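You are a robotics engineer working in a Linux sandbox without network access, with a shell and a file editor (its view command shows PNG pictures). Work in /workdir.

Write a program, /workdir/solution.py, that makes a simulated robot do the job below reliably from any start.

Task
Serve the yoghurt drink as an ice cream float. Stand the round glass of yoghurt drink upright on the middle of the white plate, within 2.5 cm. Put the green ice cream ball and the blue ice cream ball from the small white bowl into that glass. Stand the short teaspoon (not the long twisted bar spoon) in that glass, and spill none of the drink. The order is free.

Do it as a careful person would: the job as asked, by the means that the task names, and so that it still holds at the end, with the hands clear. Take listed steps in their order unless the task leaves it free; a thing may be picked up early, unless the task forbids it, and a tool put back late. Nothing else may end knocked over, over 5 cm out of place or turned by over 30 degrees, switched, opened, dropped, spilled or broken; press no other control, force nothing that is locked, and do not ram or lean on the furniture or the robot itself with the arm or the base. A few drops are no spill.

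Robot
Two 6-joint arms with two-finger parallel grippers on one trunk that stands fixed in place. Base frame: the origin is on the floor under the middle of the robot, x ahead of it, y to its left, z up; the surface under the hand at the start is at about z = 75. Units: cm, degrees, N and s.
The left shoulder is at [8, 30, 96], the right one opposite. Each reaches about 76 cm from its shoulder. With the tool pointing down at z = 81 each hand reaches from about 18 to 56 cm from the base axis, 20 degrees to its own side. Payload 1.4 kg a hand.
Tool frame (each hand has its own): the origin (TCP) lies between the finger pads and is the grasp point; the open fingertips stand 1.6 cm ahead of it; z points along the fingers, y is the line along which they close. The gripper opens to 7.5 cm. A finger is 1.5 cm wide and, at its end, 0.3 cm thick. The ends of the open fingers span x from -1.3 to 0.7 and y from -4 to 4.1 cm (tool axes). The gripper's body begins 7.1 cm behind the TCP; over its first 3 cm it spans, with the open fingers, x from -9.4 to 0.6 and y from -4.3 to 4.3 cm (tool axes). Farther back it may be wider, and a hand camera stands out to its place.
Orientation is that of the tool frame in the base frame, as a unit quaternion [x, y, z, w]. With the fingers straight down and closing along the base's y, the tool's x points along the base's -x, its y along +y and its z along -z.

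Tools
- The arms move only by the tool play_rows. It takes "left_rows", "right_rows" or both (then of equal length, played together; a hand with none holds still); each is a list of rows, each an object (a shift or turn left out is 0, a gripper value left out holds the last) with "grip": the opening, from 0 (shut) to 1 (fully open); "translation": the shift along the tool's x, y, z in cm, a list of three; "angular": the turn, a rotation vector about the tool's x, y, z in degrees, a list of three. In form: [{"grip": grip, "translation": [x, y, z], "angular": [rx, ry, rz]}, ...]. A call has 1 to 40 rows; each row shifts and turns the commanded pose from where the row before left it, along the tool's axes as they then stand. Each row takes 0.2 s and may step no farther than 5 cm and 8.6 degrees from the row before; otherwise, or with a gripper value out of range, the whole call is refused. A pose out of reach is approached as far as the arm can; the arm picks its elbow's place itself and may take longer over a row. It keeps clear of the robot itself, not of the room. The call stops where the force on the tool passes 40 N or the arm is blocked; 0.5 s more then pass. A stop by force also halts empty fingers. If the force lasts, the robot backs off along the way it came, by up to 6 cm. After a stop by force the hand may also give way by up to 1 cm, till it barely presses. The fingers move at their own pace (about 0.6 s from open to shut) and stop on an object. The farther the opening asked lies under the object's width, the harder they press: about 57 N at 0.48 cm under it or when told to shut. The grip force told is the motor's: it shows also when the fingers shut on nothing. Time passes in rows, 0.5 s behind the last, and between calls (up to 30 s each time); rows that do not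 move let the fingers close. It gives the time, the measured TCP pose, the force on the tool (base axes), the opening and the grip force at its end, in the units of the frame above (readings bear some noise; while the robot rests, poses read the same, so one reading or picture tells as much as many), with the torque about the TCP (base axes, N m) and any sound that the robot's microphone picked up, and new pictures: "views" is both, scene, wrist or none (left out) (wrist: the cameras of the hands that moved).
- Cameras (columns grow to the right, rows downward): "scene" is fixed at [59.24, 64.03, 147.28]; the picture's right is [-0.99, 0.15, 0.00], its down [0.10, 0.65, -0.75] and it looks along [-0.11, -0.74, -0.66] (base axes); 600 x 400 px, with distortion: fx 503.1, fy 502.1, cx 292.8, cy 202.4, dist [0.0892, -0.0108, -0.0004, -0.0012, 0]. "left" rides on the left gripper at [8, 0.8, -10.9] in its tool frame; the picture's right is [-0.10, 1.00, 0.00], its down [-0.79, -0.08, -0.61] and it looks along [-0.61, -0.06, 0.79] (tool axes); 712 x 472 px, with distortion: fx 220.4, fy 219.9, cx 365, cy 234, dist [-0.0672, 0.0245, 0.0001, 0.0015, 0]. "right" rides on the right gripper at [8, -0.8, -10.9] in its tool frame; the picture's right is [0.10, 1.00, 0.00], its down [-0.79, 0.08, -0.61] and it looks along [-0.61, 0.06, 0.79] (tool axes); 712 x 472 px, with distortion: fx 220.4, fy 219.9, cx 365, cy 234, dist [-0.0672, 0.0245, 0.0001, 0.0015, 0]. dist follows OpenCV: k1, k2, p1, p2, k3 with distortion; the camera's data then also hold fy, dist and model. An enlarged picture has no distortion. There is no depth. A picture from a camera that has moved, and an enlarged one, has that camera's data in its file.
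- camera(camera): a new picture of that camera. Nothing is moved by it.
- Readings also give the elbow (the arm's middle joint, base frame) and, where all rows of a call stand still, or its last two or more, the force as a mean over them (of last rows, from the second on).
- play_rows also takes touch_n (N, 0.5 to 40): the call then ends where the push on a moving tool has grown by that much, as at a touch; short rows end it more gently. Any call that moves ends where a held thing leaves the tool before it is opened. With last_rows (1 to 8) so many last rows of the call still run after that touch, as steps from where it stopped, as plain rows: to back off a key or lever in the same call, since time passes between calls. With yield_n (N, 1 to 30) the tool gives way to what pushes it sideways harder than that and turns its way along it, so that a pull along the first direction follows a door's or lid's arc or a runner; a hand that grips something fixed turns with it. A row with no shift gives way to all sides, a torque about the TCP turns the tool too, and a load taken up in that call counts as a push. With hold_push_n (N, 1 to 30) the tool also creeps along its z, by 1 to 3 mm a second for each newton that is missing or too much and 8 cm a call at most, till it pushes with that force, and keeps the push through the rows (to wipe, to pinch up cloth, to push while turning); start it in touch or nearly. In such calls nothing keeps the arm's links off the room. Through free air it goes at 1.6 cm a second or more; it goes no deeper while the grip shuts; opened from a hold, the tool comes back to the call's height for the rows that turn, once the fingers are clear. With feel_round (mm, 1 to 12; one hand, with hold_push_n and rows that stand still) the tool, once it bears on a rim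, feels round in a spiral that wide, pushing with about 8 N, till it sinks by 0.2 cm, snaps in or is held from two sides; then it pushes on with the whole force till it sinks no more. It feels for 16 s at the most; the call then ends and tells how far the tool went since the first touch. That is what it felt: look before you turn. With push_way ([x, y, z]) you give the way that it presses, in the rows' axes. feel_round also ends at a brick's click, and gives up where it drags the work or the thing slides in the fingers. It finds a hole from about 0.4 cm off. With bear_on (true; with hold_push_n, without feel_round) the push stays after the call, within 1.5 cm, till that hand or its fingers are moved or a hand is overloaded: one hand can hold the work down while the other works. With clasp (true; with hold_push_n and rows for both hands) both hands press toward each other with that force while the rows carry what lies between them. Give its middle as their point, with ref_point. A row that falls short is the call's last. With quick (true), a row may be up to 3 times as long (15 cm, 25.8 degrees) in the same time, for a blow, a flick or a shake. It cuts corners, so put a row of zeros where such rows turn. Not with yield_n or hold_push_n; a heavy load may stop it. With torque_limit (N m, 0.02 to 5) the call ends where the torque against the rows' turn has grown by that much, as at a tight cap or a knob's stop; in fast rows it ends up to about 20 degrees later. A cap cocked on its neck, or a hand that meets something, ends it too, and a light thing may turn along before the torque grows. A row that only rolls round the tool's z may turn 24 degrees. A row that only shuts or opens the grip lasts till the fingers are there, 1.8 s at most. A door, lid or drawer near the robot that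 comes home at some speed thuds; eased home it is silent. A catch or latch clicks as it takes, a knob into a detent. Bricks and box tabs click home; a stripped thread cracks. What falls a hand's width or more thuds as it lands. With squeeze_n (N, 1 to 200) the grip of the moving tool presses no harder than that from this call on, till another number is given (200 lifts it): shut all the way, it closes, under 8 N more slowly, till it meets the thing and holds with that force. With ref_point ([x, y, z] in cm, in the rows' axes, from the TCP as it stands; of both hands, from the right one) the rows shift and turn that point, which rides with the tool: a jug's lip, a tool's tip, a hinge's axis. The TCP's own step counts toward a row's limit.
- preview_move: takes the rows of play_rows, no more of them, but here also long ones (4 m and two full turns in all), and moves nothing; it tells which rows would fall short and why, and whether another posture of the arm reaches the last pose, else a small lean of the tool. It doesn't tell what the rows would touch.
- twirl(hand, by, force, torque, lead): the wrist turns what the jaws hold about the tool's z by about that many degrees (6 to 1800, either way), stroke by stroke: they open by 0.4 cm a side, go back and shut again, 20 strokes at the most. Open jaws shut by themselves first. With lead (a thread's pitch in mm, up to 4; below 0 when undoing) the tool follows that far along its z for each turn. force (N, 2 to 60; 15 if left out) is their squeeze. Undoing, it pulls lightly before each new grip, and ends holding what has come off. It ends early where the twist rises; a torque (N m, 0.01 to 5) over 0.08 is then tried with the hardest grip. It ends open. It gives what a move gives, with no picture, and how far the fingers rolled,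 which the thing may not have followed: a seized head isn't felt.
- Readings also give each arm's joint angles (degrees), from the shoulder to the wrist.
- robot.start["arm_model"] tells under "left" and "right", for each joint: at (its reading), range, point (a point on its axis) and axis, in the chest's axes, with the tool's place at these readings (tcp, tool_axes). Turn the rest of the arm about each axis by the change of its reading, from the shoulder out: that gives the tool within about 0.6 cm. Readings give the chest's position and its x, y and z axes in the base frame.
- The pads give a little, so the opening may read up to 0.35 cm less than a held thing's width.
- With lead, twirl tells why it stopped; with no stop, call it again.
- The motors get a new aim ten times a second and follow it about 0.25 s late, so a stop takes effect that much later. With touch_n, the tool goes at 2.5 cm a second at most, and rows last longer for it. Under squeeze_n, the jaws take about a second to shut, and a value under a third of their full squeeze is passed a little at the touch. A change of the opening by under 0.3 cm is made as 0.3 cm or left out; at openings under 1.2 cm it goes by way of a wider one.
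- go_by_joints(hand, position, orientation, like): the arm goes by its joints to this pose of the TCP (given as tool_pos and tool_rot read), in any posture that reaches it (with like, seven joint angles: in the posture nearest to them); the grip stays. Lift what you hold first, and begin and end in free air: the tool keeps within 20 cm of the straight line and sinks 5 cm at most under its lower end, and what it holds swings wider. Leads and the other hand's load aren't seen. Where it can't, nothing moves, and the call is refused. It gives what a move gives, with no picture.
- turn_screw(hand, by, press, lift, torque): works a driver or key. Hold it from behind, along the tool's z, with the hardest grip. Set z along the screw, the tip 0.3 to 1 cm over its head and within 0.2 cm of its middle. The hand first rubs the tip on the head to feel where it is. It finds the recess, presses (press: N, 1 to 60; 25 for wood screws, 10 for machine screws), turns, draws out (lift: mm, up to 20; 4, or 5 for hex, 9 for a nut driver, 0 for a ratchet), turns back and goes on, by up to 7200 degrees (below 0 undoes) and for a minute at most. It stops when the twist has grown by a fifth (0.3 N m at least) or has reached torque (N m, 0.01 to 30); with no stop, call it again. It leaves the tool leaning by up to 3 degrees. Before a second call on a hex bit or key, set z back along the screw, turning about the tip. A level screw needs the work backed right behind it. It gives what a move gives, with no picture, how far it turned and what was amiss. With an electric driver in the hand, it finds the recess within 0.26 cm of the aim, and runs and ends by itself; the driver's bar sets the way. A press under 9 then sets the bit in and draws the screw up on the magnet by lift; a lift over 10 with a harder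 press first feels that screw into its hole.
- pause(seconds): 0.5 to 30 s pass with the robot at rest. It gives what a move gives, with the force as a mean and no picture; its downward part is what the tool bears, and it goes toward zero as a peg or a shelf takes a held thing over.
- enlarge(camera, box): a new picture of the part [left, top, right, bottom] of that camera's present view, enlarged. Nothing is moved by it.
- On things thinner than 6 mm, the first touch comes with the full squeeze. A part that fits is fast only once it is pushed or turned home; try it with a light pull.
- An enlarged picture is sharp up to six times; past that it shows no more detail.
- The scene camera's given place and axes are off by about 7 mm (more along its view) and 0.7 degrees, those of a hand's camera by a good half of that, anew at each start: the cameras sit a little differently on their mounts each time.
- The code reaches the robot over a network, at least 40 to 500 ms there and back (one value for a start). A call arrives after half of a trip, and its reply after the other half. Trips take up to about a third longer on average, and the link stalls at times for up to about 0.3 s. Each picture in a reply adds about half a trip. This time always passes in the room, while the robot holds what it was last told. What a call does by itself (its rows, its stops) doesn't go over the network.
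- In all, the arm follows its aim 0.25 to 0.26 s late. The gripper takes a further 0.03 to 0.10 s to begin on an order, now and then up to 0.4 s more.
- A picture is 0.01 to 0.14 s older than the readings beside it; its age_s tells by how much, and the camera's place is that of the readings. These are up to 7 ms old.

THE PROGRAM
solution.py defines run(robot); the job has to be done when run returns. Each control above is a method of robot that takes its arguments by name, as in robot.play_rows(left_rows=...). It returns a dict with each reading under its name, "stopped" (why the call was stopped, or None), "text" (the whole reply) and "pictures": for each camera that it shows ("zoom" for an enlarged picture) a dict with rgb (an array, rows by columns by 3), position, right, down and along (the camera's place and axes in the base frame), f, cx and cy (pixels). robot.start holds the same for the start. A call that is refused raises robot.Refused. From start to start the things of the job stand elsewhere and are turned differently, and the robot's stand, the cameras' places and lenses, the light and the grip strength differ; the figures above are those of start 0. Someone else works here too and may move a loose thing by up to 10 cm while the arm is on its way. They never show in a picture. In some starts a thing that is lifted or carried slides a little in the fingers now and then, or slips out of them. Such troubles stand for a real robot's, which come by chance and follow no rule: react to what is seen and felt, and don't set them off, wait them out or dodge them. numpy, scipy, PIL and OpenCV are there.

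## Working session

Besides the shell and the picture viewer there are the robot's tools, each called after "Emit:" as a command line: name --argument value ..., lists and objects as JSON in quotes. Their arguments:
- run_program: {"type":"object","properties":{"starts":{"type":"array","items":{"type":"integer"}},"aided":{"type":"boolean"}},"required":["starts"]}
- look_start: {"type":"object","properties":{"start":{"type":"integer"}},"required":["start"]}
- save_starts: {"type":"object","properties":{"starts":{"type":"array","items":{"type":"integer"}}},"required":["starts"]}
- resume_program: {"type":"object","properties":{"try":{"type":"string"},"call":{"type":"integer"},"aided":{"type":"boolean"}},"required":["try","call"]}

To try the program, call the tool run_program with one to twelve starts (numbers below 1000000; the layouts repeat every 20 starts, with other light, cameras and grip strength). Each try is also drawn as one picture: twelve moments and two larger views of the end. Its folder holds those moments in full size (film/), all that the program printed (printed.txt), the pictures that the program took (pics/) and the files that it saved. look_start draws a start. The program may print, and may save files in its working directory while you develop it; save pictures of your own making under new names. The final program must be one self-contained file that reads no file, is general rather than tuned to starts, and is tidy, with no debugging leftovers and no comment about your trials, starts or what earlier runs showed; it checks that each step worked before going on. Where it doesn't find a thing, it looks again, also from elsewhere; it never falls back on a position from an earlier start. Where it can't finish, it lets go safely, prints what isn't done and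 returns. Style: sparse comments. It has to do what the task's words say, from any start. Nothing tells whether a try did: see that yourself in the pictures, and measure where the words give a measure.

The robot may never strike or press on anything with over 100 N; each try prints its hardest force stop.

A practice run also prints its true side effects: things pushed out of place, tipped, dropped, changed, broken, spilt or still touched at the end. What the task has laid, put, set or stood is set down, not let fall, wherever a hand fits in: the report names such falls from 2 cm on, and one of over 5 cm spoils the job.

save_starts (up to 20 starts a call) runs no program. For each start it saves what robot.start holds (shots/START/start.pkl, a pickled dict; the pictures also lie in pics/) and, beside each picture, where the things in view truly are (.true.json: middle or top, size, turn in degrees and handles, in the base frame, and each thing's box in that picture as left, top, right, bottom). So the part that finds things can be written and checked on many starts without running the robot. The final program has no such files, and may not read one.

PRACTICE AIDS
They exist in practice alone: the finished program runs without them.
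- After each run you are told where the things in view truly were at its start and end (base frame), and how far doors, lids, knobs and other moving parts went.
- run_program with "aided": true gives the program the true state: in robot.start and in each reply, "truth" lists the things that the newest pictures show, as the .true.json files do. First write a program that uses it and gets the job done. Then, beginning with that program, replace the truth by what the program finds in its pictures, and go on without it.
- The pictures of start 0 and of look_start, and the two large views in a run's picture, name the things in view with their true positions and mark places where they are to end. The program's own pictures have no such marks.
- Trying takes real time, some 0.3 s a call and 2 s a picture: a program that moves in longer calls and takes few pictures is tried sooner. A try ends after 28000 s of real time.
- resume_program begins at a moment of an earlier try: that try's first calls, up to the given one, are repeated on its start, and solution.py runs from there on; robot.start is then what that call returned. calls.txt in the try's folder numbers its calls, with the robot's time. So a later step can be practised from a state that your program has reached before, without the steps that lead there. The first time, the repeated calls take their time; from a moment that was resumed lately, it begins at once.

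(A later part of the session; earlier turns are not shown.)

```bash
cd /workdir; sed -n 310,490p src/job.py
```

```text
            self.release_glass(arm)
            raise Trouble('the glass does not show in the hand')
        return HeldGlass(arm, look, self.room.at.pop('glass'))

    def release_glass(self, arm):
        arm.release(OPEN)
        arm.shift(2.5 * UP - 1.0 * unit(flat(arm.R[:, 2])), step=0.6)
        arm.shift(5 * UP - 3.0 * unit(flat(arm.R[:, 2])))

    def glass_route(self, glass, spot):
        """The heading and the height with which the held glass gets to spot most freely."""
        arm, choices = glass.arm, []
        now = heading(arm.R[:, 2])
        level, hang = glass.upright(now)
        body = np.vstack([hand_points(arm.width) @ level.T, hang + glass_points()])
        for turn in heading(spot - arm.base) - now + np.array([0, -10, 10, -20, 20, -30, 30, -45, 45, -60, 60]):
            end = spot - turn_by(turn) @ hang
            if all(arm.solve(end + rise * UP, turn_by(turn) @ level) is not None for rise in (0, 3)):
                gap = self.room.clearance(end + body @ turn_by(turn).T, ('plate',))
                choices.append((min(gap, 3.5) - 0.02 * len(choices), turn, end))
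        if not choices:
            raise Trouble('its place is out of reach')
        gap, turn, end = max(choices, key=lambda choice: choice[0])
        lowest = max(spot[2], glass.origin[2] + PLATE_FLOOR * (apart(arm.p, end) > 12)) - hang[2] + 2.6
        for height in lowest + np.arange(0, 10, 0.8):
            way = [flat(arm.p + s * (end - arm.p)) + height * UP + body @ turn_by(s * turn).T for s in np.linspace(0, 1, 25)]
            if self.room.clearance(np.array(way), ('plate',)).min() > min(1.5, gap):
                break
        return now + turn, height

    def step_glass(self, glass, by, yaw, step):
        """Moves the laden hand by what the readings call for, since its sag changes on the way."""
        arm = glass.arm
        arm.shift(by, glass.upright(yaw)[0] @ arm.R.T @ arm.aim_R, step=step, turn=2.0)

    def carry_glass(self, glass, to_plate):
        arm = glass.arm
        for _ in range(16):
            look = arm.look()
            glass.follow(look)
            spot = self.room.at['plate'] + PLATE_FLOOR * UP if to_plate else glass.origin
            foot = arm.p + arm.R @ glass.unread.T @ glass.foot
            if to_plate and apart(foot, spot) < 3.5:
                tilt = arm.R @ logrot(glass.unread.T)
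                look = look.hiding(arm.p + arm.R @ glass.foot + glass_points() @ rotvec(np.cross(UP, arm.R @ glass.axis)).T)
                look = self.measure(look, 'plate', (1.5, 5.0), tilt=tilt[:2], lean=3.0)
                if not look:
                    self.place_from_scene('plate')
                    continue
                if np.linalg.norm(logrot(look.tool @ glass.unread @ arm.R.T)) > np.radians(4):
                    glass.unread = look.tool.T @ arm.R
                spot = self.room.at['plate'] + PLATE_FLOOR * UP
            yaw, height = self.glass_route(glass, spot)
            goal = spot - glass.upright(yaw)[1]
            if apart(goal, arm.p) < 1.3 and abs(yaw - heading(arm.R[:, 2])) < 12:
                return self.set_glass_down(glass, spot)
            now, here = heading(arm.R[:, 2]), arm.p - 0.5 * unit(flat(arm.R[:, 2]))
            for _ in range(7):
                if arm.p[2] < height - 0.5:
                    self.step_glass(glass, (flat(here) + height * UP - arm.p).clip(-1, [1, 1, 2.5]), now, 0.5)
            share = 1 / np.ceil(apart(goal, arm.p) / 10)
            self.step_glass(glass, share * flat(goal - arm.p) + (height - arm.p[2]) * UP, now + share * (yaw - now), 1.2)
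        raise Trouble('it did not come to its place')

    def place_from_scene(self, name):
        plan = Plan(self.scene())
        value, xy = plan.peaks(getattr(plan, name)(), 1)[0]
        spot = np.r_[xy, self.room.at[name][2]] - self.scene_error
        if value < CLEAR[name] or apart(spot, self.room.at[name]) < 2:
            raise Trouble(f'{TITLES[name]} does not show')
        self.room.at[name] = spot

    def set_glass_down(self, glass, spot):
        """Aims short by the arm's sideways sag, which springs back as the glass is set down."""
        arm, yaw = glass.arm, heading(glass.arm.R[:, 2])
        goal = spot - glass.upright(yaw)[1] + 0.8 * flat(arm.p - arm.aim).clip(-1, 1)
        self.step_glass(glass, flat(goal - arm.p), yaw, 0.5)
        touched = arm.lower(goal, goal[2] - 1.5)
        log('set down', touched, arm.p - goal)  #D
        if not touched or arm.p[2] > goal[2] + 1.5:
            raise Trouble('it did not come to stand')
        self.room.at['glass'] = spot
        self.release_glass(arm)

    def place_glass(self):
        self.where('plate')
        glass = self.grasp_glass()
        self.deliver(glass.arm, lambda: self.carry_glass(glass, True), lambda: self.carry_glass(glass, False))
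        if 'glass' not in self.room.at:
            self.room.at['glass'] = self.last_seen.get('glass', glass.origin)
            glass.arm.release(OPEN)

    def face_glass(self, arm, look, reach, leeway):
        """Measures the glass from a hand that brings something."""
        foot = self.room.at['glass']
        look = self.measure(look, 'glass', (reach, 5.0))
        if not look:
            arm.rise(24 if arm.held == 'spoon' else 15)
            self.find('glass')
        if not look or apart(self.room.at['glass'], foot) > leeway:
            raise Trouble('the glass has moved')
        return look

    # The balls

    def spot_ball(self, look, colour, near, reach, height=0.1, least=0.4):
        """Measures a ball near a place, if it shows; height tells how well its level is known."""
        plan = Plan.around(look, near, reach + 5, 0.1 if reach < 8 else 0.15)
        score = plan.ball(colour, near[2]) * (plan.distance(near) < reach)
        if 'glass' in self.room.at:
            score *= plan.distance(look.on_plane(look.project(self.room.at['glass'] + DRINK_H * UP), near[2])) > DRINK_R
        value, xy = plan.peaks(score, 1)[0]
        centre, _, score = look.measure(ball_outline(colour), np.r_[xy, near[2]], 0.2 + height, height=height, lean=0.01)
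        log_fit(look, colour, centre, (0, 0), score, value)  #D
        if value > 0.15 and score > least:
            self.room.at[colour] = centre
            return True
        return False

    def spot_balls_in_bowl(self, look, least=0.4):
        for colour in BALLS:
            if colour not in self.done:
                self.spot_ball(look, colour, self.room.at['bowl'] + (BOWL_FLOOR + BALL_R) * UP, 4.0, least=least)

    def find_ball(self, colour):
        """Tells whether it lies in the bowl."""
        def elsewhere(places, name=None):
            for place, _, look in self.looks(places, name):
                if self.spot_ball(look, colour, flat(place) + (TABLE + BALL_R + 0.8) * UP, 16, height=0.8):
                    self.last_seen[colour] = flat(self.room.at[colour]) + TABLE * UP
                    return apart(self.room.at[colour], self.room.at.get('bowl', 0)) > BOWL_R
            return False
        for name in BALLS:
            self.room.at.pop(name, None)
        if colour in self.last_seen and elsewhere([self.last_seen.pop(colour)]):
            return False
        self.room.at.pop(colour, None)
        for steepest, aside in ((12, 0), (2, 40), (22, -40)):
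            self.spot_balls_in_bowl(self.find('bowl', steepest, aside)[1])
            if colour in self.room.at:
                return True
        if elsewhere([self.room.at[name] for name in ('glass', 'bowl') if name in self.room.at], colour):
            return False
        raise Missing(f'{TITLES[colour]} was not found')

    def ball_grasp(self, colour):
        """The arm and the orientation whose fingers get round the ball most freely, unlike those that failed."""
        ball = self.room.at[colour]
        frames = np.array([(turn, pitch, roll) for pitch in range(0, 46, 5) for turn in (range(-180, 180, 15) if pitch else [0])
                           for roll in range(-180, 180, 10) if np.sin(np.radians(pitch)) * abs(np.sin(np.radians(roll))) < 0.25])
        turn, pitch, roll = frames.T
        awkward = np.abs((turn - roll + 180) % 360 - 180) / 600 + pitch * (1 - np.cos(np.radians(turn))) / 150 + (pitch - 15).clip(0) / 50
        wide, caged = (hand_points(width) - BALL_IN_HAND for width in (BALL_OPENING, BALL_CAGE))
        choices = []
        for arm in self.arms:
            Rs = np.array([tool_frame(heading(ball - arm.base) + frame[0], *frame[1:]) for frame in frames])
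            above, there = ball + 0.6 * UP + wide @ Rs.transpose(0, 2, 1), ball + caged @ Rs.transpose(0, 2, 1)
            near = np.minimum(*(self.room.clearance(pts, (colour, 'clutter')) for pts in (above, there + 0.15 * UP)))
            far = self.room.clearance(there[:, caged[:, 2] < -5], set(self.room.at) - {'glass'} | {'clutter'})
            value = 1.5 * np.minimum(near, 0.5) + 0.5 * np.minimum(far - 2.5, 0) - 2 * np.abs(Rs[:, 2, 1]) - awkward - 0.3 * arm.parked
            for R in self.tried[colour]:
                value -= 0.7 * (np.einsum('nij,ij->n', Rs, R) > 1 + 2 * np.cos(np.radians(25)))
            choices += [(value[k], arm, Rs[k]) for k in np.flatnonzero((near > -1.0) & (far > 0.5))]
        for value, arm, R in sorted(choices, key=lambda choice: -choice[0]):
            if all(arm.solve(ball - R @ BALL_IN_HAND + rise * UP + 0.7 * R[:, 2], R) is not None for rise in (0, 11)):
                log('ball grasp', arm.side, round(value, 2), 'z', R[:, 2], 'x', R[:, 0], 'tilt', round(R[2, 1], 2))  #D
                return arm, R
        raise Trouble(f'{TITLES[colour]} is out of reach')

    def track_ball(self, arm, colour, in_bowl, reach, leeway, least):
        """The hand's place for gripping the ball. One that shows less clearly than least is placed by the bowl."""
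        ball, bowl, look = self.room.at[colour], self.room.at.get('bowl'), arm.look()
        if in_bowl:
            look = self.measure(look, 'bowl', (reach, 5.0), height=0.4 * reach)
            if look:
                for name in set(BALLS) & set(self.room.at):
                    self.room.at[name] = self.room.at[name] + self.room.at['bowl'] - bowl
                self.spot_balls_in_bowl(look, least)
        elif not self.spot_ball(look, colour, ball, leeway, height=0.6):
            look = None
        if not look or apart(self.room.at[colour], ball) > leeway:
```

```bash
cd /workdir; cat src/fit.py src/see.py
```

```text
def linear(rgb):
    """Brightness, yellowness and greenness as parts of the picture's usual brightness."""
    r, g, b = rgb.astype(np.float32).transpose(2, 0, 1) / max(np.percentile(rgb[::4, ::4], 75), 60)
    return np.dstack([(r + g + b) / 3, (r + g) / 2 - b, g - (r + b) / 2]).astype(np.float32)


def sample(img, px):
    px = px.astype(np.float32)
    return np.vstack([cv2.remap(img, px[i:i + 30000], None, cv2.INTER_LINEAR, borderMode=cv2.BORDER_REPLICATE) for i in range(0, len(px), 30000)])


def snap(sharp, soft, px, normal, sign, reach, floor):
    """The strongest step across each outline point that is no soft shadow: its place and its weight (0 to 1).

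    sign holds the expected change of each channel along the normal; all zeros takes any step."""
    steps = np.linspace(-reach, reach, 2 * int(np.ceil(2 * reach)) + 1)
    along = np.stack([-normal[:, 1], normal[:, 0]], -1)
    line = px[:, None] + normal[:, None] * steps[None, :, None]

    def rise(img, shifts):
        slope = np.gradient(sum(sample(img, line + k * along[:, None]) for k in shifts) / len(shifts), steps, axis=1)
        return np.where(sign.any(axis=1)[:, None], np.einsum('nsc,nc->ns', slope, sign), np.linalg.norm(slope, axis=2)).clip(0)
    gain = (rise(sharp, (-3, -1.5, 0, 1.5, 3)) - rise(soft, (0,))).clip(0) * (1 - 0.4 * (steps / reach) ** 2)
    k = gain[:, 1:-1].argmax(1) + 1
    lo, top, hi = (gain[np.arange(len(px)), k + i] for i in (-1, 0, 1))
    shift = steps[k] + (steps[1] - steps[0]) * np.clip(0.5 * (lo - hi) / np.minimum(lo - 2 * top + hi, -1e-9), -1, 1)
    return px + normal * shift[:, None], top ** 2 / (top ** 2 + floor ** 2) * (top >= np.maximum(lo, hi))


def fit_outline(view, outline, x0, mean, spread, reaches, floor=0.007, near=1.0):
    """Moves the parameters till outline(x) -> (pixels, normals, signs, visible) lies on the picture's edges.

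    Gives the parameters and the share of the visible outline that found its edge."""
    x = np.array(x0, float)
    for reach in reaches:
        sigma = max(0.8, reach / 6)
        px, normal, sign, seen = outline(x)
        if seen.sum() < 12:
            return x, 0.0
        edge, weight = snap(view.smoothed(sigma), view.smoothed(2 * sigma + 2.5), px, normal, sign, reach, floor / np.sqrt(sigma))
        weight, scale = weight * seen, max(near * 0.7, reach / 4)
        for _ in range(4):
            miss = ((outline(x)[0] - edge) * normal).sum(1)
            J = np.array([((outline(x + d)[0] - edge) * normal).sum(1) - miss for d in np.diag(spread * 0.01)]).T / 0.01
            w = weight / (1 + (miss / scale) ** 2) ** 2 / scale ** 2 * 0.15
            x = x - spread * np.linalg.solve(J.T @ (J * w[:, None]) + np.eye(len(x)), J.T @ (w * miss) + (x - mean) / spread)
    miss = ((outline(x)[0] - edge) * normal).sum(1)
    return x, float((weight * np.exp(-0.5 * (miss / near) ** 2)).sum() / seen.sum())


def trace(view, pts, tangent, outward):
    """Pixels of outline points and their normals, on the side that outward points to."""
    px = view.project(pts)
    t = unit(view.project(pts + 0.02 * tangent) - px + 1e-9)
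    normal = np.stack([t[:, 1], -t[:, 0]], -1)
    side = ((view.project(pts + 0.02 * outward) - px) * normal).sum(1)
    return px, normal * np.where(side < 0, -1, 1)[:, None]


ANY, DARK, YELLOW = (0.0, 0.0, 0.0), (1.0, 0.0, 0.0), (0.0, -1.5, 0.0)
FINGER_EDGE = np.array([[.65, 1.85, -4], [.65, .68, -1.1], [.65, .22, 1.5], [.65, .13, 1.6], [.65, 0, 1.6], [-.6, 0, 1.6], [-1.7, 0, .4]])
FINGER_HULL = np.array([[.65, 0, 1.6], [.65, .25, 1.6], [-.6, 0, 1.6], [.65, 2.7, -6.1], [-7, 0, -6.1], [-7, 2.7, -6.1], [.65, 0, -7.1]])
BODY_HULL = np.array([[x, y, z] for x in (0.7, -9.4) for y in (-4.6, 4.6) for z in (-6.6, -10)] + [[-3, y, -15] for y in (-4, 4)])


def circle(z, r, count, sign=ANY):
    a = 2 * np.pi * (np.arange(count) + 0.5) / count
    out = np.c_[np.cos(a), np.sin(a), 0 * a]
    return np.hstack([out * r + z * UP, np.cross(UP, out), out, np.tile(sign, (count, 1)), np.ones((count, 1))])


def contour(eye, z, inset, sign):
    """Where the line of sight grazes the glass."""
    r = np.interp(z, GLASS_Z, GLASS_R) - inset
    slope = (np.interp(z + 0.2, GLASS_Z, GLASS_R) - np.interp(z - 0.2, GLASS_Z, GLASS_R)) / 0.4
    c = (r + slope * (eye[2] - z)) / np.hypot(*eye[:2])
    rows = []
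    for side in (1, -1):
        a = np.arctan2(eye[1], eye[0]) + side * np.arccos(c.clip(-1, 1))
        pts, normal = np.c_[r * np.cos(a), r * np.sin(a), z], np.c_[np.cos(a), np.sin(a), -slope]
        rows.append(np.c_[pts, unit(np.cross(normal, pts - eye)), unit(normal), np.tile(sign, (len(z), 1)), np.abs(c) < 0.98])
    return np.vstack(rows)


# An outline's rows hold: place, tangent, outward direction, the step expected there, and whether it shows.
def glass_outline(eye):
    level = circle(DRINK_H, DRINK_R, 72)
    level[level[:, 6:8] @ eye[:2] < DRINK_R, 9:12] = YELLOW
    return np.vstack([level, circle(RIM_H, RIM_R - 0.15, 32), circle(RIM_H, RIM_R + 0.15, 40),
                      contour(eye, 0.55 + 2.5 * np.linspace(0, 1, 24) ** 1.5, 0.08, YELLOW),
                      contour(eye, np.linspace(3.6, 8.6, 16), 0.03, ANY)])


def plate_outline(eye):
    return np.vstack([circle(PLATE_H, PLATE_R, 200), circle(PLATE_H - 0.6, PLATE_R - 0.9, 60)])


def bowl_outline(eye):
    return np.vstack([circle(BOWL_H, BOWL_R, 100), circle(BOWL_H, BOWL_R - 0.3, 100), circle(BOWL_FLOOR, 3.3, 40)])


def ball_outline(colour):
    def outline(eye):
        rows = circle(0, BALL_R - 0.07, 60, (0, -1, -1.5) if colour == 'green' else (0, 1.5, 0))
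        facing = Rot.align_vectors([unit(eye)], [UP])[0].as_matrix()
        rows[:, :9] = (rows[:, :9].reshape(-1, 3, 3) @ facing.T).reshape(-1, 9)
        return rows
    return outline


def scoop_outline(axis, side):
    """The rim of the teaspoon's bowl, round its middle."""
    rows = circle(0, 1, 70)
    u, v = rows[:, :2].T
    pts = np.outer(2.15 * u, axis) + np.outer(1.4 * v * (1 - 0.12 * u), side)
    rows[:, :9] = np.c_[pts, unit(np.roll(pts, -1, 0) - np.roll(pts, 1, 0)), unit(pts)]
    return lambda eye: rows


class Look(View):
    """A hand camera's picture, with the tool's pose and the part of it that the hand leaves open."""

    def __init__(self, pic, mount, width):
        super().__init__(pic)
        self.tool = self.R @ mount['R'].T
        self.tcp, self.width = self.p - self.tool @ mount['p'], width
        self.remount(mount['error'])
        self.blurs = {}
        cover = np.zeros(self.rgb.shape[:2], np.uint8)
        for hull in ((FINGER_HULL + [0, width / 2, 0]), (FINGER_HULL + [0, width / 2, 0]) * [1, -1, 1], BODY_HULL):
            cv2.fillConvexPoly(cover, cv2.convexHull(self.project(self.tcp + hull @ self.tool.T).astype(np.int32)), 1)
        self.open = cv2.dilate(cover, np.ones((7, 7), np.uint8)) == 0

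    def smoothed(self, sigma):
        if sigma not in self.blurs:
            self.blurs[sigma] = blur(linear(self.rgb), sigma)
        return self.blurs[sigma]

    def hiding(self, pts):
        look = copy.copy(self)
        cover = cv2.fillConvexPoly(np.zeros(self.open.shape, np.uint8), cv2.convexHull(self.project(pts).clip(-2000, 2000).astype(np.int32)), 1)
        look.open = self.open & (cover == 0)
        return look

    def remount(self, error):
        self.p, self.R = self.p + self.tool @ error[:3], self.R @ rotvec([0, 0, error[3]])
        return self

    def tilted(self, tilt):
        look, turn = copy.copy(self), rotvec([*tilt, 0])
        look.p, look.R, look.tool = self.tcp + turn @ (self.p - self.tcp), turn @ self.R, turn @ self.tool
        return look

    def mount_error(self):
        """How the camera sits off its mount, from where the fingers show."""
        steps = [np.linspace(a, b, max(2, int(np.linalg.norm(b - a) / 0.12)), endpoint=False) for a, b in zip(FINGER_EDGE, FINGER_EDGE[1:])]
        edge = np.vstack(steps) + [0, self.width / 2, 0]
        mid, along = (edge[1:] + edge[:-1]) / 2, unit(edge[1:] - edge[:-1])
        pts, tangent = (np.vstack([a, a * [1, -1, 1]]) @ self.tool.T for a in (mid, along))
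        side = np.repeat([1, -1], len(mid))[:, None]

        def outline(x):
            look = copy.copy(self).remount(x)
            px = look.project(self.tcp + pts)
            t = unit(look.project(self.tcp + pts + 0.02 * tangent) - px)
            return px, np.c_[-t[:, 1], t[:, 0]] * side, np.tile(DARK, (len(px), 1)), np.ones(len(px), bool)
        shifts = np.array(list(itertools.product((-0.45, 0, 0.45), (-0.3, 0, 0.3), (-0.8, 0, 0.8)))) @ self.R.T @ self.tool
        spread = np.array([0.4, 0.4, 0.5, 0.01])
        return max((fit_outline(self, outline, np.r_[shift, 0], np.zeros(4), spread, (14, 10, 6, 4, 3), floor=0.028) for shift in shifts),
                   key=lambda fit: fit[1])

    def seeds(self, shape, mean, spread, count):
        """The likeliest of many random poses, by the edges near their outlines."""
        x = mean + spread * np.random.default_rng(0).normal(size=(count, 5))
        rows = shape(self.tilted(mean[3:]).p - mean[:3])
        rows = rows[rows[:, 12] > 0][::3]
        turn = rotvec(np.c_[x[:, 3:], np.zeros(count)])
        pts = self.tcp + (x[:, None, :3] + rows[:, :3] - self.tcp) @ turn
        px, seen = self.project(pts), self.sees(pts, 3)
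        t = unit(self.project(pts + 0.02 * rows[:, 3:6]) - px + 1e-9)
        normal = np.stack([t[..., 1], -t[..., 0]], -1)
        normal *= np.sign(((self.project(pts + 0.02 * rows[:, 6:9]) - px) * normal).sum(-1))[..., None]
        gy, gx = np.gradient(self.smoothed(1.0)[..., 0])
        norm = 1 / (blur(gx * gx + gy * gy, 3.0) + 0.006 ** 2)
        lines = blur(np.dstack([(gx * gx - gy * gy) * norm, 2 * gx * gy * norm]), 2.5)
        down, across = (sample(g, px) for g in np.gradient(self.smoothed(3.0), axis=(0, 1)))
        nx, ny = normal[..., 0], normal[..., 1]
        c, s = np.moveaxis(sample(lines, px), -1, 0)
        step = ((across * nx[..., None] + down * ny[..., None]) * rows[:, 9:12]).sum(-1)
        hit = np.where(rows[:, 9:12].any(axis=1), np.tanh(step / 0.018), c * (nx * nx - ny * ny) + s * 2 * nx * ny)
        score = (hit * seen).sum(1) / (seen.sum(1) + 0.25 * len(rows)) - 0.004 * (((x - mean) / spread) ** 2).sum(1)
        return x[np.argsort(-score)[:5]]

    def measure(self, shape, foot, reach, tilt=(0, 0), height=0.8, lean=4.0):
        """Fits a round thing near foot, and the hand's unread tilt with it. Gives foot, tilt and the fit's score."""
        mean = np.r_[foot, tilt]
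        spread = np.array([reach, reach, height, np.radians(lean), np.radians(lean)])

        def outline(x):
            look = self.tilted(x[3:])
            rows = shape(look.p - x[:3])
            pts = rows[:, :3] + x[:3]
            return *trace(look, pts, rows[:, 3:6], rows[:, 6:9]), rows[:, 9:12], look.sees(pts, 4) & (rows[:, 12] > 0)
        fits = [fit_outline(self, outline, x, mean, spread, (12, 8, 5, 3, 2.5)) for x in self.seeds(shape, mean, spread, int(3000 + 700 * reach ** 2))]
        x, score = max(((x, score - 0.01 * max((((x - mean) / spread) ** 2).sum() - 6, 0)) for x, score in fits), key=lambda fit: fit[1])
        self.debug = outline(x), fits  #D
        return x[:3], x[3:], score

    def afloat(self, colour, foot):
        """How clearly a ball shows on the drink."""
        plan = Plan.around(self, foot, 14, 0.1)
        return float(plan.disc(plan.tint(colour, foot[2] + DRINK_H + 0.4), 0.7)[plan.distance(foot) < 2.9].max())

    def in_hand(self, colour):
        """Whether a ball shows between the fingertips; a highlight may bleach most of it."""
        disc = np.vstack([circle(0, radius, count)[:, :3] for radius, count in ((0.35, 6), (0.65, 12), (0.9, 18))])
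        img, px = channels(self.rgb), self.project(self.tcp + self.tool @ BALL_IN_HAND + disc @ self.R.T)
        return np.percentile(tinge(colour, sample(blur(img, 1.5), px[None]) - np.median(img[self.open], axis=0)), 75) > 0.35

    def handle(self, foot):
        """How clearly an unbroken rod, other than the glass's rim, runs from the drink up past the rim."""
        a, b, r, s = np.random.default_rng(0).uniform(size=(4, 12000))
        low, high = (np.c_[radius * np.cos(2 * np.pi * angle), radius * np.sin(2 * np.pi * angle), 0 * angle + z]
                     for angle, radius, z in ((a, 2.3 * np.sqrt(r), DRINK_H), (b, 2.2 + s, RIM_H)))
        pts = foot + low[:, None] + (high - low)[:, None] * np.linspace(0.3, 1.55, 39)[:, None]
        scale = self.K[0, 0] / np.linalg.norm(foot + 7 * UP - self.p)
        px, img, ridge = self.project(pts), self.smoothed(max(0.7, 0.05 * scale)), 0
        run = px[:, -1] - px[:, 0]
        normal = scale * unit(run)[:, None, ::-1] * [1, -1]
        for aside, width in itertools.product((-0.06, 0, 0.06), (0.16, 0.36)):
            left, middle, right = (sample(img, px + (aside + k * width) * normal) for k in (-1, 0, 1))
            ridge = np.maximum(ridge, np.sqrt(((middle - left) * (middle - right)).sum(-1).clip(0)) / np.maximum(middle[..., 0], 0.5))
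        radius = np.linalg.norm((self.on_plane(px, foot[2] + RIM_H) - foot)[..., :2], axis=-1)
        on_rim, sticks_out = np.abs(radius - RIM_R) < 0.4, (radius[:, -1] > RIM_R + 1.2) & (np.linalg.norm(run, axis=1) > 4.5 * scale)
        faintest = np.sort(np.where(on_rim, 1, ridge * self.sees(pts, 6)), axis=1)[:, 3]
        return float((faintest * (on_rim.mean(1) < 0.4) * sticks_out).max())
```

```bash
cd /workdir; cat src/arm.py src/room.py src/dev.py; cat build.sh; cat tools/util.py
```

```text
FOLDED = np.array([0, 5, 88, 80, 90, 0.0])
OPEN, BALL_OPENING, BALL_CAGE, PAD_STIFFNESS = 7.5, 3.6, 2.9, 330
WIDTHS = {'glass': (5.5, 7.35), 'green': (1.2, 2.9), 'blue': (1.2, 2.9), 'spoon': (0.09, 2.9)}
TITLES = {'glass': 'the glass', 'green': 'the green ball', 'blue': 'the blue ball', 'spoon': 'the teaspoon', 'plate': 'the plate', 'bowl': 'the bowl'}


class Trouble(Exception):
    """An attempt did not work out; the step may be tried again."""


class Halted(Trouble):
    """The robot ended a move early."""


class Missing(Trouble):
    """A thing shows nowhere."""


def heading(v):
    return np.degrees(np.arctan2(v[1], v[0]))


def flat(v):
    return np.array([v[0], v[1], 0.0])


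def eased(count):
    s = np.arange(1, count + 1) / count
    return 0.5 * s + 0.25 * (1 - np.cos(np.pi * s))


class Arm:
    """aim is the commanded pose; p and R are the pose as read, which trails it. lens is the camera in the tool frame."""

    def __init__(self, robot, side):
        start = robot.start
        self.robot, self.side = robot, side
        self.kin = Kinematics(start['arm_model'][side], start['chest position'], start['chest axes'])
        self.base, self.parked, self.held, self.took = self.kin.point[0], False, None, None
        self.read(start)
        self.aim, self.aim_R = self.p, self.R
        self.lens = View(start['pictures'][side])
        self.lens.p, self.lens.R = self.R.T @ (self.lens.p - self.p), self.R.T @ self.lens.R
        self.mount = {'p': self.lens.p, 'R': self.lens.R, 'error': np.zeros(4), 'score': 0.0}
        self.calibrate(start['pictures'][side])

    def read(self, reply):
        self.p = np.array(reply[self.side + '_tool_pos'], float)
        self.R = Rot.from_quat(reply[self.side + '_tool_rot']).as_matrix()
        self.q = np.array(reply[self.side + '_joint angles'], float)[self.kin.live]
        self.width, self.force = reply[self.side + '_gripper_width'], reply[self.side + '_finger_force']

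    def calibrate(self, pic):
        error, score = Look(pic, dict(self.mount, error=np.zeros(4)), self.width).mount_error()
        if score > max(self.mount['score'], 0.4):
            self.mount.update(error=error, score=score)

    def look(self):
        pic = self.robot.camera(camera=self.side)['pictures'][self.side]
        if self.width > OPEN - 0.1 and self.mount['score'] < 0.85:
            self.calibrate(pic)
        return Look(pic, self.mount, self.width)

    def close_up(self, look, pts):
        """The part of the last look that shows pts, enlarged."""
        px, size = look.project(pts), np.array(look.rgb.shape[1::-1])
        half = np.minimum((np.ptp(px, axis=0) / size).max().clip(0.17) * size / 2, size / 2 - 1)
        middle = ((px.min(0) + px.max(0)) / 2).clip(half, size - 1 - half)
        reply = self.robot.enlarge(camera=self.side, box=np.r_[middle - half, middle + half].astype(int).tolist())
        return Look(reply['pictures']['zoom'], self.mount, self.width).tilted(logrot(look.tool @ self.R.T)[:2])

    def send(self, poses, grip=None, **options):
        rows, p, R = [], self.aim, self.aim_R
        for p1, R1 in poses:
            rows.append({'translation': (R.T @ (p1 - p)).tolist(), 'angular': np.degrees(logrot(R.T @ R1)).tolist()})
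            p, R = p1, R1
        if grip is not None:
            rows[0]['grip'] = min(grip / OPEN, 1.0)
        try:
            reply = self.robot.play_rows(**{self.side + '_rows': rows}, **options)
        except self.robot.Refused as refusal:
            raise Trouble(f'the {self.side} arm was refused a move: {refusal}')
        self.read(reply)
        log_move(self, reply, p, R, len(rows))  #D
        self.aim, self.aim_R, self.parked = p, R, False
        if reply['stopped']:
            self.settle(reply['stopped'])
        if 'out of reach' in reply['text'] and self.held != 'glass':
            if np.linalg.norm(p - self.p) > 2.5 or np.linalg.norm(logrot(R.T @ self.R)) > 0.15:
                self.settle('it fell short')
            self.aim, self.aim_R = self.p, self.R

    def settle(self, why):
        """After a stop the robot aims at the pose that it has."""
        self.read(self.robot.pause(seconds=1.0))
        self.aim, self.aim_R = self.p, self.R
        raise Halted(f'the {self.side} arm halted: {why}')

    def play(self, poses, grip=None, **options):
        for i in range(0, len(poses), 40):
            self.send(poses[i:i + 40], grip, **options)
            if self.held and not self.holds(self.held):
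                self.held = None
                raise Trouble(f'the {self.side} hand lost its load')
            lag = self.p - self.aim
            if self.held != 'glass' and max(lag[2], np.hypot(*lag[:2])) > 2.4:
                self.relax()
                raise Trouble(f'the {self.side} hand met something')

    def line(self, by, R, step, turn):
        w = np.zeros(3) if R is None else logrot(self.aim_R.T @ R)
        count = max(1, int(np.ceil(max(np.linalg.norm(by) / step, np.degrees(np.linalg.norm(w)) / turn))))
        return [(self.aim + np.asarray(by) * s, self.aim_R @ rotvec(w * s)) for s in eased(count)]

    def shift(self, by, R=None, step=1.5, turn=4.0):
        self.play(self.line(by, R, step, turn))

    def relax(self):
        """Takes the command back to where the hand is, so that it no longer presses."""
        self.send(self.line(self.p - self.aim, self.R, 1.0, 3.0))

    def grip(self, width, wait=0, **options):
        self.play([(self.aim, self.aim_R)] * (1 + wait), grip=width, **options)

    def holds(self, name):
        """A ball is held so lightly that the fingers may not feel it; then the camera tells."""
        return WIDTHS[name][0] < self.width < WIDTHS[name][1] and (self.force > 0.35 or name in BALLS and self.look().in_hand(name))

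    def seize(self, name, squeeze):
        """A halt while the fingers close tells nothing; their readings afterwards do."""
        before, self.held = self.width, None
        with contextlib.suppress(Halted):
            self.grip(0, wait=5, squeeze_n=squeeze)
        if not self.holds(name):
            self.grip(before, wait=2)
            raise Trouble(f'{TITLES[name]} was missed')
        self.held, self.took = name, (self.p, self.R)

    def ease(self):
        """Grips anew, by position, till the fingers press moderately: a squeeze limit alone is loose on thin things."""
        name, width, self.held = self.held, self.width + self.force / PAD_STIFFNESS, None
        with contextlib.suppress(Halted):
            for _ in range(3):
                if self.force > 22:
                    self.grip(width + 0.45, wait=1, squeeze_n=200)
                    self.grip(max(width - 0.14, 0), wait=4)
        self.seize(name, max(self.force, 8))

    def pinch(self, name):
        """Closes on a ball in short steps, since the fingers dent it at the end of a longer one."""
        for gap, widest in ((0.15, 2.28), (0.1, 2.28), (0.1, 2.4)):
            with contextlib.suppress(Halted):
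                self.grip(2 * BALL_R + gap, squeeze_n=200)
                self.grip(2 * BALL_R - 0.07, wait=2, squeeze_n=1)
            if self.force > 0.55 and WIDTHS[name][0] < self.width < widest:
                self.held, self.took = name, (self.p, self.R)
                return
            self.grip(BALL_CAGE, squeeze_n=200)
        raise Trouble(f'{TITLES[name]} was missed')

    def release(self, by):
        self.held = None
        self.grip(self.width + by, wait=3)

    def rise(self, height=13.0):
        """Goes straight up or, where the joints do not allow that, up by the shoulder."""
        by = (TABLE + height - self.p[2]) * UP
        if by[2] < 1:
            return
        q = self.joints()
        if self.kin.inverse(self.aim + by, self.aim_R, q, margin=1.0)[1] < 0.5:
            return self.shift(by, step=1.0)
        raised = [q - np.array([0, angle, 0, 0, 0, 0]) for angle in range(2, 40, 2)]
        self.play(self.path(q, min(raised, key=lambda r: abs(self.kin.forward(r)[0][2] - TABLE - height)), 0, 1.2))

    def reach(self, p, step=1.5, within=0.15):
        """Goes straight till the reading is at p, without winding the command far past it."""
        self.shift(p - self.p, step=step)
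        for _ in range(3):
            if np.linalg.norm(p - self.p) < within or np.linalg.norm(self.aim + p - 2 * self.p) > 1.7:
                break
            self.shift(p - self.p, step=step)

    def lower(self, xy, lowest, step=0.4, gently=False):
        """Goes down over xy till the hand bears on something (True) or is at lowest."""
        light, firm = (-0.3, 0.9) if self.held == 'glass' or gently else (0.6, 1.4)
        stalls, moving = 0, False
        for _ in range(int((self.p[2] - lowest) / step) + 14):
            if self.p[2] < lowest:
                break
            before = self.p[2]
            self.shift(np.r_[np.clip(0.6 * (xy[:2] - self.p[:2]), -0.4, 0.4) * (stalls == 0), -step], step=0.3)
            followed, lag = before - self.p[2] > 0.4 * step, self.p[2] - self.aim[2]
            moving, stalls = moving or followed, 0 if followed else stalls + 1
            if lag > firm or (lag > light and stalls >= (4 if not moving else 1 if gently else 2)):
                return True
        return False

    def solve(self, p, R):
        """Joint angles for a pose, or None."""
        turn = heading(p - 20 * R[:, 2] - self.base) * self.kin.axis[0, 2]
        seeds = [np.array([turn, 30, 90, 20, 90, roll]) for roll in (-80, 0, 80)]
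        seed = max(seeds, key=lambda q: np.trace(self.kin.forward(q)[1].T @ R))
        q, miss = self.kin.inverse(p, R, seed, margin=4.0)
        return q if miss < 0.1 else None

    def joints(self):
        return self.kin.inverse(self.aim, self.aim_R, self.q, margin=0.0)[0]

    def path(self, q0, q1, arch, step):
        def poses(shares):
            return [self.kin.forward(q0 + (q1 - q0) * s - np.array([0, arch, 0, 0, 0, 0]) * np.sin(np.pi * s) ** 0.7)[:2] for s in shares]
        fine = poses(np.linspace(0, 1, 25).clip(0, 0.9999))
        size = max(max(np.linalg.norm(a[0] - b[0]) / step, np.degrees(np.linalg.norm(logrot(a[1].T @ b[1]))) / 5.2) for a, b in zip(fine, fine[1:]))
        return poses(eased(int(24 * size) + 1).clip(0, 1 - 1e-9))

    def swing(self, q, body, step=3.0, **options):
        """Goes by the joints, arching the way till body (tool-frame points) stays above the things on the counter."""
        if self.parked:
            self.fold(q[0])
        for arch in (0, 5, 10, 15, 20):
            poses = self.path(self.joints(), q, arch, step)
            heights = [(p + body @ R.T)[:, 2].min() for p, R in poses]
            if min(heights) >= min(TABLE + 12, heights[0] - 0.3, heights[-1] - 0.3):
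                break
        self.play(poses, **options)

    def fold(self, turn=None):
        q = self.joints()
        folded = np.r_[q[0], FOLDED[1:]]
        if np.abs(q - folded).max() > 12:
            self.parked = False
            self.swing(folded, hand_points(self.width))
        if turn is not None and abs(turn - q[0]) > 2:
            self.play(self.path(self.joints(), np.r_[turn, FOLDED[1:]], 0, 3.0))
        self.parked = False

    def park(self):
        if not self.parked:
            self.fold(-50)
            self.parked = True


CLUTTER_H = 11.0
PROFILES = {
    'plate': np.array([[0, PLATE_FLOOR], [4.3, PLATE_FLOOR], [PLATE_R - 0.2, PLATE_H], [PLATE_R, PLATE_H]]),
    'bowl': np.array([[0, BOWL_FLOOR], [3.2, BOWL_FLOOR], [3.7, 1.3], [4.5, 2.3], [5.1, 3.5], [BOWL_R - 0.35, BOWL_H], [BOWL_R, BOWL_H]]),
    'glass': np.array([[0, DRINK_H], [2.9, DRINK_H], [2.95, 9.2], [3.3, 9.2], [4.1, 4.0]]),
    'ball': np.array([[0, BALL_R], [0.6, 1.05], [1.05, 0.6], [BALL_R, 0]])}


def box_points(x, y, z):
    return np.stack(np.meshgrid(x, y, z), -1).reshape(-1, 3)


def hand_points(width):
    """Points on the fingers, the gripper's body, the camera and the wrist, in the tool frame."""
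    depth = np.array([0, 0.4, 0.8, 1.3, 1.8, 2.3, 2.9, 3.5, 4.2, 5, 6, 7.7])
    thick = np.interp(depth, [0, 2.7, 7.7], [0.25, 0.7, 2.6])
    fingers = [np.c_[0.65 - part * (1.25 + 0.85 * depth), side * (width / 2 + thick), 1.6 - depth] for part in (0, 0.5, 1) for side in (1, -1)]
    return np.vstack(fingers + [box_points(np.linspace(-9.4, 0.6, 5), np.linspace(-4.4, 4.4, 5), [-7.1, -10]),
                                box_points([-8, -1], [-3.5, 3.5], [-14, -19, -24, -28]),
                                box_points([7, 8.7, 10.4], [-2.2, 0, 2.2], [-10.2, -13.4]), box_points([1, 4], [-1.5, 1.5], [-13, -16])])


def glass_points():
    return np.vstack([circle(z, r, 16)[:, :3] for z, r in ((0, 2.9), (0.8, 3.7), (3, 4.15), (6, 3.8), (9.3, 3.4))])


def spoon_points(centre, way):
    side = np.cross(UP, way)
    return np.vstack([centre + np.linspace(-7, 7, 12)[:, None] * way, centre + 4.8 * way + 1.45 * side, centre + 4.8 * way - 1.45 * side])


def distance_table(profile):
    r, z = np.meshgrid(np.arange(0, 25, 0.05), np.arange(-5, 25, 0.05), indexing='ij')
    inside = z < np.interp(r, *profile.T, right=-9)
    return 0.05 * (distance_transform_edt(~inside) - distance_transform_edt(inside))


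class Room:
    """Where things were last seen, and how far points are from them."""

    def __init__(self):
        self.at = {}
        self.tables = {kind: distance_table(profile) for kind, profile in PROFILES.items()}
        self.clutter = None

    def ground(self, p):
        tops = [self.at[n][2] + np.interp(np.linalg.norm(flat(p - self.at[n])), *PROFILES[n].T, right=-9) for n in ('plate', 'bowl') if n in self.at]
        return max(tops + [TABLE])

    def gap(self, pts, name):
        d, table = pts - self.at[name], self.tables[name if name in PROFILES else 'ball']
        i, j = np.hypot(d[..., 0], d[..., 1]) / 0.05, (d[..., 2] + 5) / 0.05
        return table[i.clip(0, table.shape[0] - 1).astype(int), j.clip(0, table.shape[1] - 1).astype(int)].min(-1)

    def clearance(self, pts, skip=()):
        """The least distance of each set of points from the robot's platform and the things."""
        gaps = [np.linalg.norm(pts - pts.clip(*PLATFORM), axis=-1).min(-1) - 0.5]
        gaps += [self.gap(pts, name) for name in self.at if name not in skip]
        if self.clutter is not None and 'clutter' not in skip:
            corner, cell, distance = self.clutter
            i, j = np.moveaxis(((pts[..., :2] - corner) / cell).clip(0, np.array(distance.shape) - 1).astype(int), -1, 0)
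            gaps.append(np.maximum(distance[i, j], pts[..., 2] - TABLE - CLUTTER_H).min(-1))
        return np.min(gaps, axis=0)

    def map_clutter(self, looks, centre, way):
        """Takes whatever shows round the spoon, and is neither bare counter nor known, for a tall thing."""
        shown = free = False
        for look in looks:
            plan = Plan.around(look, centre, 26, 0.25)
            img, seen = plan.layer(TABLE)
            bare = plan.plain(img) > 0.84
            for name, radius, height in (('plate', PLATE_R, PLATE_H), ('bowl', BOWL_R, BOWL_H), ('glass', 4, 9.2)):
                for z in np.linspace(0, height, 4) if name in self.at else ():
                    scale = (look.p[2] - TABLE) / max(look.p[2] - TABLE - z, 3)
                    bare |= plan.distance(look.p + scale * (self.at[name] - look.p)) < radius * scale + 2.5
            for spot in spoon_points(centre, way):
                bare |= plan.distance(spot) < 2.0
            busy = cv2.morphologyEx((seen & ~bare).astype(np.uint8), cv2.MORPH_CLOSE, np.ones((5, 5), np.uint8)) > 0
            shown, free = shown | seen, free | (seen & ~busy)
        busy = (shown & ~free & (plan.x[:, None] > PLATFORM[1, 0] + 3)).astype(np.uint8)
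        busy = cv2.morphologyEx(busy, cv2.MORPH_OPEN, cv2.getStructuringElement(cv2.MORPH_ELLIPSE, (17, 17)), borderValue=0)
        self.clutter = (np.array([plan.x[0], plan.y[0]]), plan.cell, distance_transform_edt(busy == 0) * plan.cell) if busy.any() else None

    def shift_clutter(self, by):
        if self.clutter is not None:
            self.clutter[0][:] += by[:2]


import time, pickle
np.set_printoptions(precision=2, suppress=True, linewidth=200)
TRUTH, SPY, FITS = {}, [], []
NAMES = {'plate': 'side plate', 'bowl': 'small bowl', 'glass': 'round glass', 'spoon': 'teaspoon', 'green': 'green ice cream ball', 'blue': 'blue ice cream ball'}
MOVES = open('moves.txt', 'w')


class Spy:
    def __init__(self, robot):
        self.robot, self.start, self.Refused, self.n, self.t, self.spent = robot, robot.start, robot.Refused, 0, 0, {}
        self.t0 = time.time()
        self.note(robot.start)
        SPY.append(self)

    def note(self, r):
        for t in r.get('truth', []):
            TRUTH[t['name']] = t
        self.t = r.get('time', self.t)
        return r

    def __getattr__(self, name):
        def call(**kw):
            t0 = time.time()
            r = self.note(getattr(self.robot, name)(**kw))
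            self.n += 1
            a = self.spent.setdefault(name, [0, 0]); a[0] += 1; a[1] += time.time() - t0
            return r
        return call

    def done(self):
        log('spent', {k: (v[0], round(v[1])) for k, v in self.spent.items()}, round(time.time() - self.t0))


def log(*a):
    line = f'[{SPY[0].n} {SPY[0].t:.0f}s] ' + ' '.join(str(x) for x in a)
    MOVES.write(line + '\n'); MOVES.flush()
    if a[0] in ('spent',):
        print(line)


def rel(name, p):
    t = TRUTH.get(NAMES[name])
    if not t:
        return ''
    c = np.array(t['centre'], float)
    if name not in ('green', 'blue'):
        c[2] = t['foot_top_z'][0]
    return 'd=' + str(np.array(p) - c[:len(p)])


def log_truth(name):
    t = TRUTH.get(NAMES[name])
    if t:
        log('   TRUE', name, t['centre'], 'yaw', t['yaw'], 'tilt', t['tilt'], t['foot_top_z'])


def log_move(arm, r, p, R, n):
    extra = [l[:160] for l in r['text'].split('\n') if not l.startswith(('time', 'left_', 'right_', 'chest')) and 'allow a turn' not in l]
    MOVES.write(f"    . {SPY[0].n} {arm.side[0]} n={n} p={arm.p} lag={arm.p - p} {np.degrees(logrot(arm.R @ R.T)).round(1)} F={r[arm.side + '_wrist_force']} w={arm.width} {r[arm.side + '_finger_force']} {r['stopped'] or ''} {extra or ''}\n")


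def keep(look, **kw):
    FITS.append(dict(n=SPY[0].n, tcp=look.tcp, tool=look.tool, p=look.p, R=look.R, width=look.width, open=np.packbits(look.open), shape=look.open.shape, truth={k: TRUTH.get(v) for k, v in NAMES.items()}, **kw))
    pickle.dump(FITS, open('fits.pkl', 'wb'))


def log_fit(look, name, foot, tilt, score, value=None):
    log('fit', name, foot, 'tilt', np.degrees(tilt).round(1), 'score', round(score, 2), '' if value is None else round(value, 2), rel(name, foot), 'tcp', look.tcp)
    keep(look, name=name, foot=foot, tilt=tilt, score=score, px=look.debug[0][0][look.debug[0][3]])


def log_spoon(look, c, h, score):
    t = TRUTH.get('teaspoon')
    log('fit spoon', c, round(h), 'score', round(score, 2), rel('spoon', c), round((h - t['yaw'] + 180) % 360 - 180) if t else '', 'tcp', look.tcp)
    keep(look, name='spoon', foot=c, tilt=(0, 0), heading=h, score=score, px=look.project(spoon_points(c + 0.7 * UP, rotvec(np.radians(h) * UP)[:, 0])))


def log_clutter(room):
    pickle.dump(room.clutter, open(f'clutter{SPY[0].n}.pkl', 'wb'))
#!/bin/bash
# build.sh [final]
cd /workdir/src
if [ "$1" = final ]; then cat base.py find.py fit.py see.py arm.py room.py job.py | grep -v '#D$' > ../solution.py
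else cat base.py find.py fit.py see.py arm.py room.py dev.py job.py > ../solution.py; fi
python3 -m py_compile ../solution.py && wc -l ../solution.py
import sys,json,pickle,glob,os
sys.path.insert(0,'/workdir/src')
import numpy as np,cv2
from PIL import Image
from base import *
np.set_printoptions(precision=2,suppress=True,linewidth=180)
def loadpic(f):
    f=f[:-4] if f.endswith('.png') else f
    d=json.load(open(f+'.json')); d['rgb']=np.array(Image.open(f+'.png').convert('RGB')); return d
def load(f): return View(loadpic(f))
def draw(im,px,col=(255,0,0),s=1,closed=False):
    px=(np.asarray(px)+0.5)*s-0.5
    cv2.polylines(im,[np.round(px*16).astype(np.int32).reshape(-1,1,2)],closed,col,1,cv2.LINE_AA,4)
def dots(im,px,col=(255,0,0),s=1,r=1):
    for p in np.asarray(px).reshape(-1,2):
        p=(p+0.5)*s-0.5
        if np.all(np.abs(p)<1e5): cv2.circle(im,(int(round(p[0])),int(round(p[1]))),r,col,-1)
def big(im,s): return cv2.resize(im,None,fx=s,fy=s,interpolation=cv2.INTER_CUBIC)
def save(im,f='/tmp/a.png'): Image.fromarray(im).save(f)
def circ(c,r,n=90):
    a=np.linspace(0,2*np.pi,n); return np.c_[c[0]+r*np.cos(a),c[1]+r*np.sin(a),np.full(n,c[2])]
def mods(*names):
    G=globals()
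    for n in names: exec(compile(open(f'/workdir/src/{n}.py').read(),f'/workdir/src/{n}.py','exec'),G)
    sys._getframe(1).f_globals.update({k:v for k,v in G.items() if not k.startswith('__')})
def truth(s):
    T={}
    for c in ('scene','left','right'):
        for t in json.load(open(f'/workdir/shots/{s}/pics/000_{c}.true.json'))['things']: T.setdefault(t['name'],t)
    return T
def pics_of(run):
    d=glob.glob(f'/workdir/runs/{run}')[0]
    ns=[int(l.split()[0].rstrip(':.')) for l in open(d+'/calls.txt') if l[:1].strip().isdigit() or l.strip()[:1].isdigit() if 'camera' in l or 'enlarge' in l]
    fs=sorted(f for f in glob.glob(d+'/pics/*.png') if not os.path.basename(f).startswith('000'))
    return dict(zip(ns,fs))
def look_of(run,n):
    run=run.replace('_','_start') if 'start' not in run else run
    F=[f for f in pickle.load(open(f'/workdir/runs/{run}/fits.pkl','rb')) if f['n']==n]; f=F[0]
    L=Look.__new__(Look); View.__init__(L,loadpic(pics_of(run)[n]))
    L.p,L.R,L.tool,L.tcp,L.width=f['p'],f['R'],f['tool'],f['tcp'],f['width']
    L.blurs={}
    h,w=f.get('shape',(472,712)); L.open=np.unpackbits(f['open'])[:h*w].reshape(h,w).astype(bool)
    return L,F
def rawlook(run,n,width=7.5):
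    """A Look from a final run's picture (no fits.pkl)."""
    run=run.replace('_','_start') if 'start' not in run else run
    f=pics_of(run)[n]; side='left' if 'left' in f else 'right'
    st=pickle.load(open('/workdir/shots/0/start.pkl','rb'))
    R=Rot.from_quat(st[side+'_tool_rot']).as_matrix(); p=np.array(st[side+'_tool_pos'])
    v=View(st['pictures'][side]); mount={'p':R.T@(v.p-p),'R':R.T@v.R,'error':np.zeros(4)}
    mount['error'],sc=Look(loadpic(f'/workdir/runs/{run}/pics/000_{side}'),mount,7.5).mount_error()
    return Look(loadpic(f),mount,width)
```

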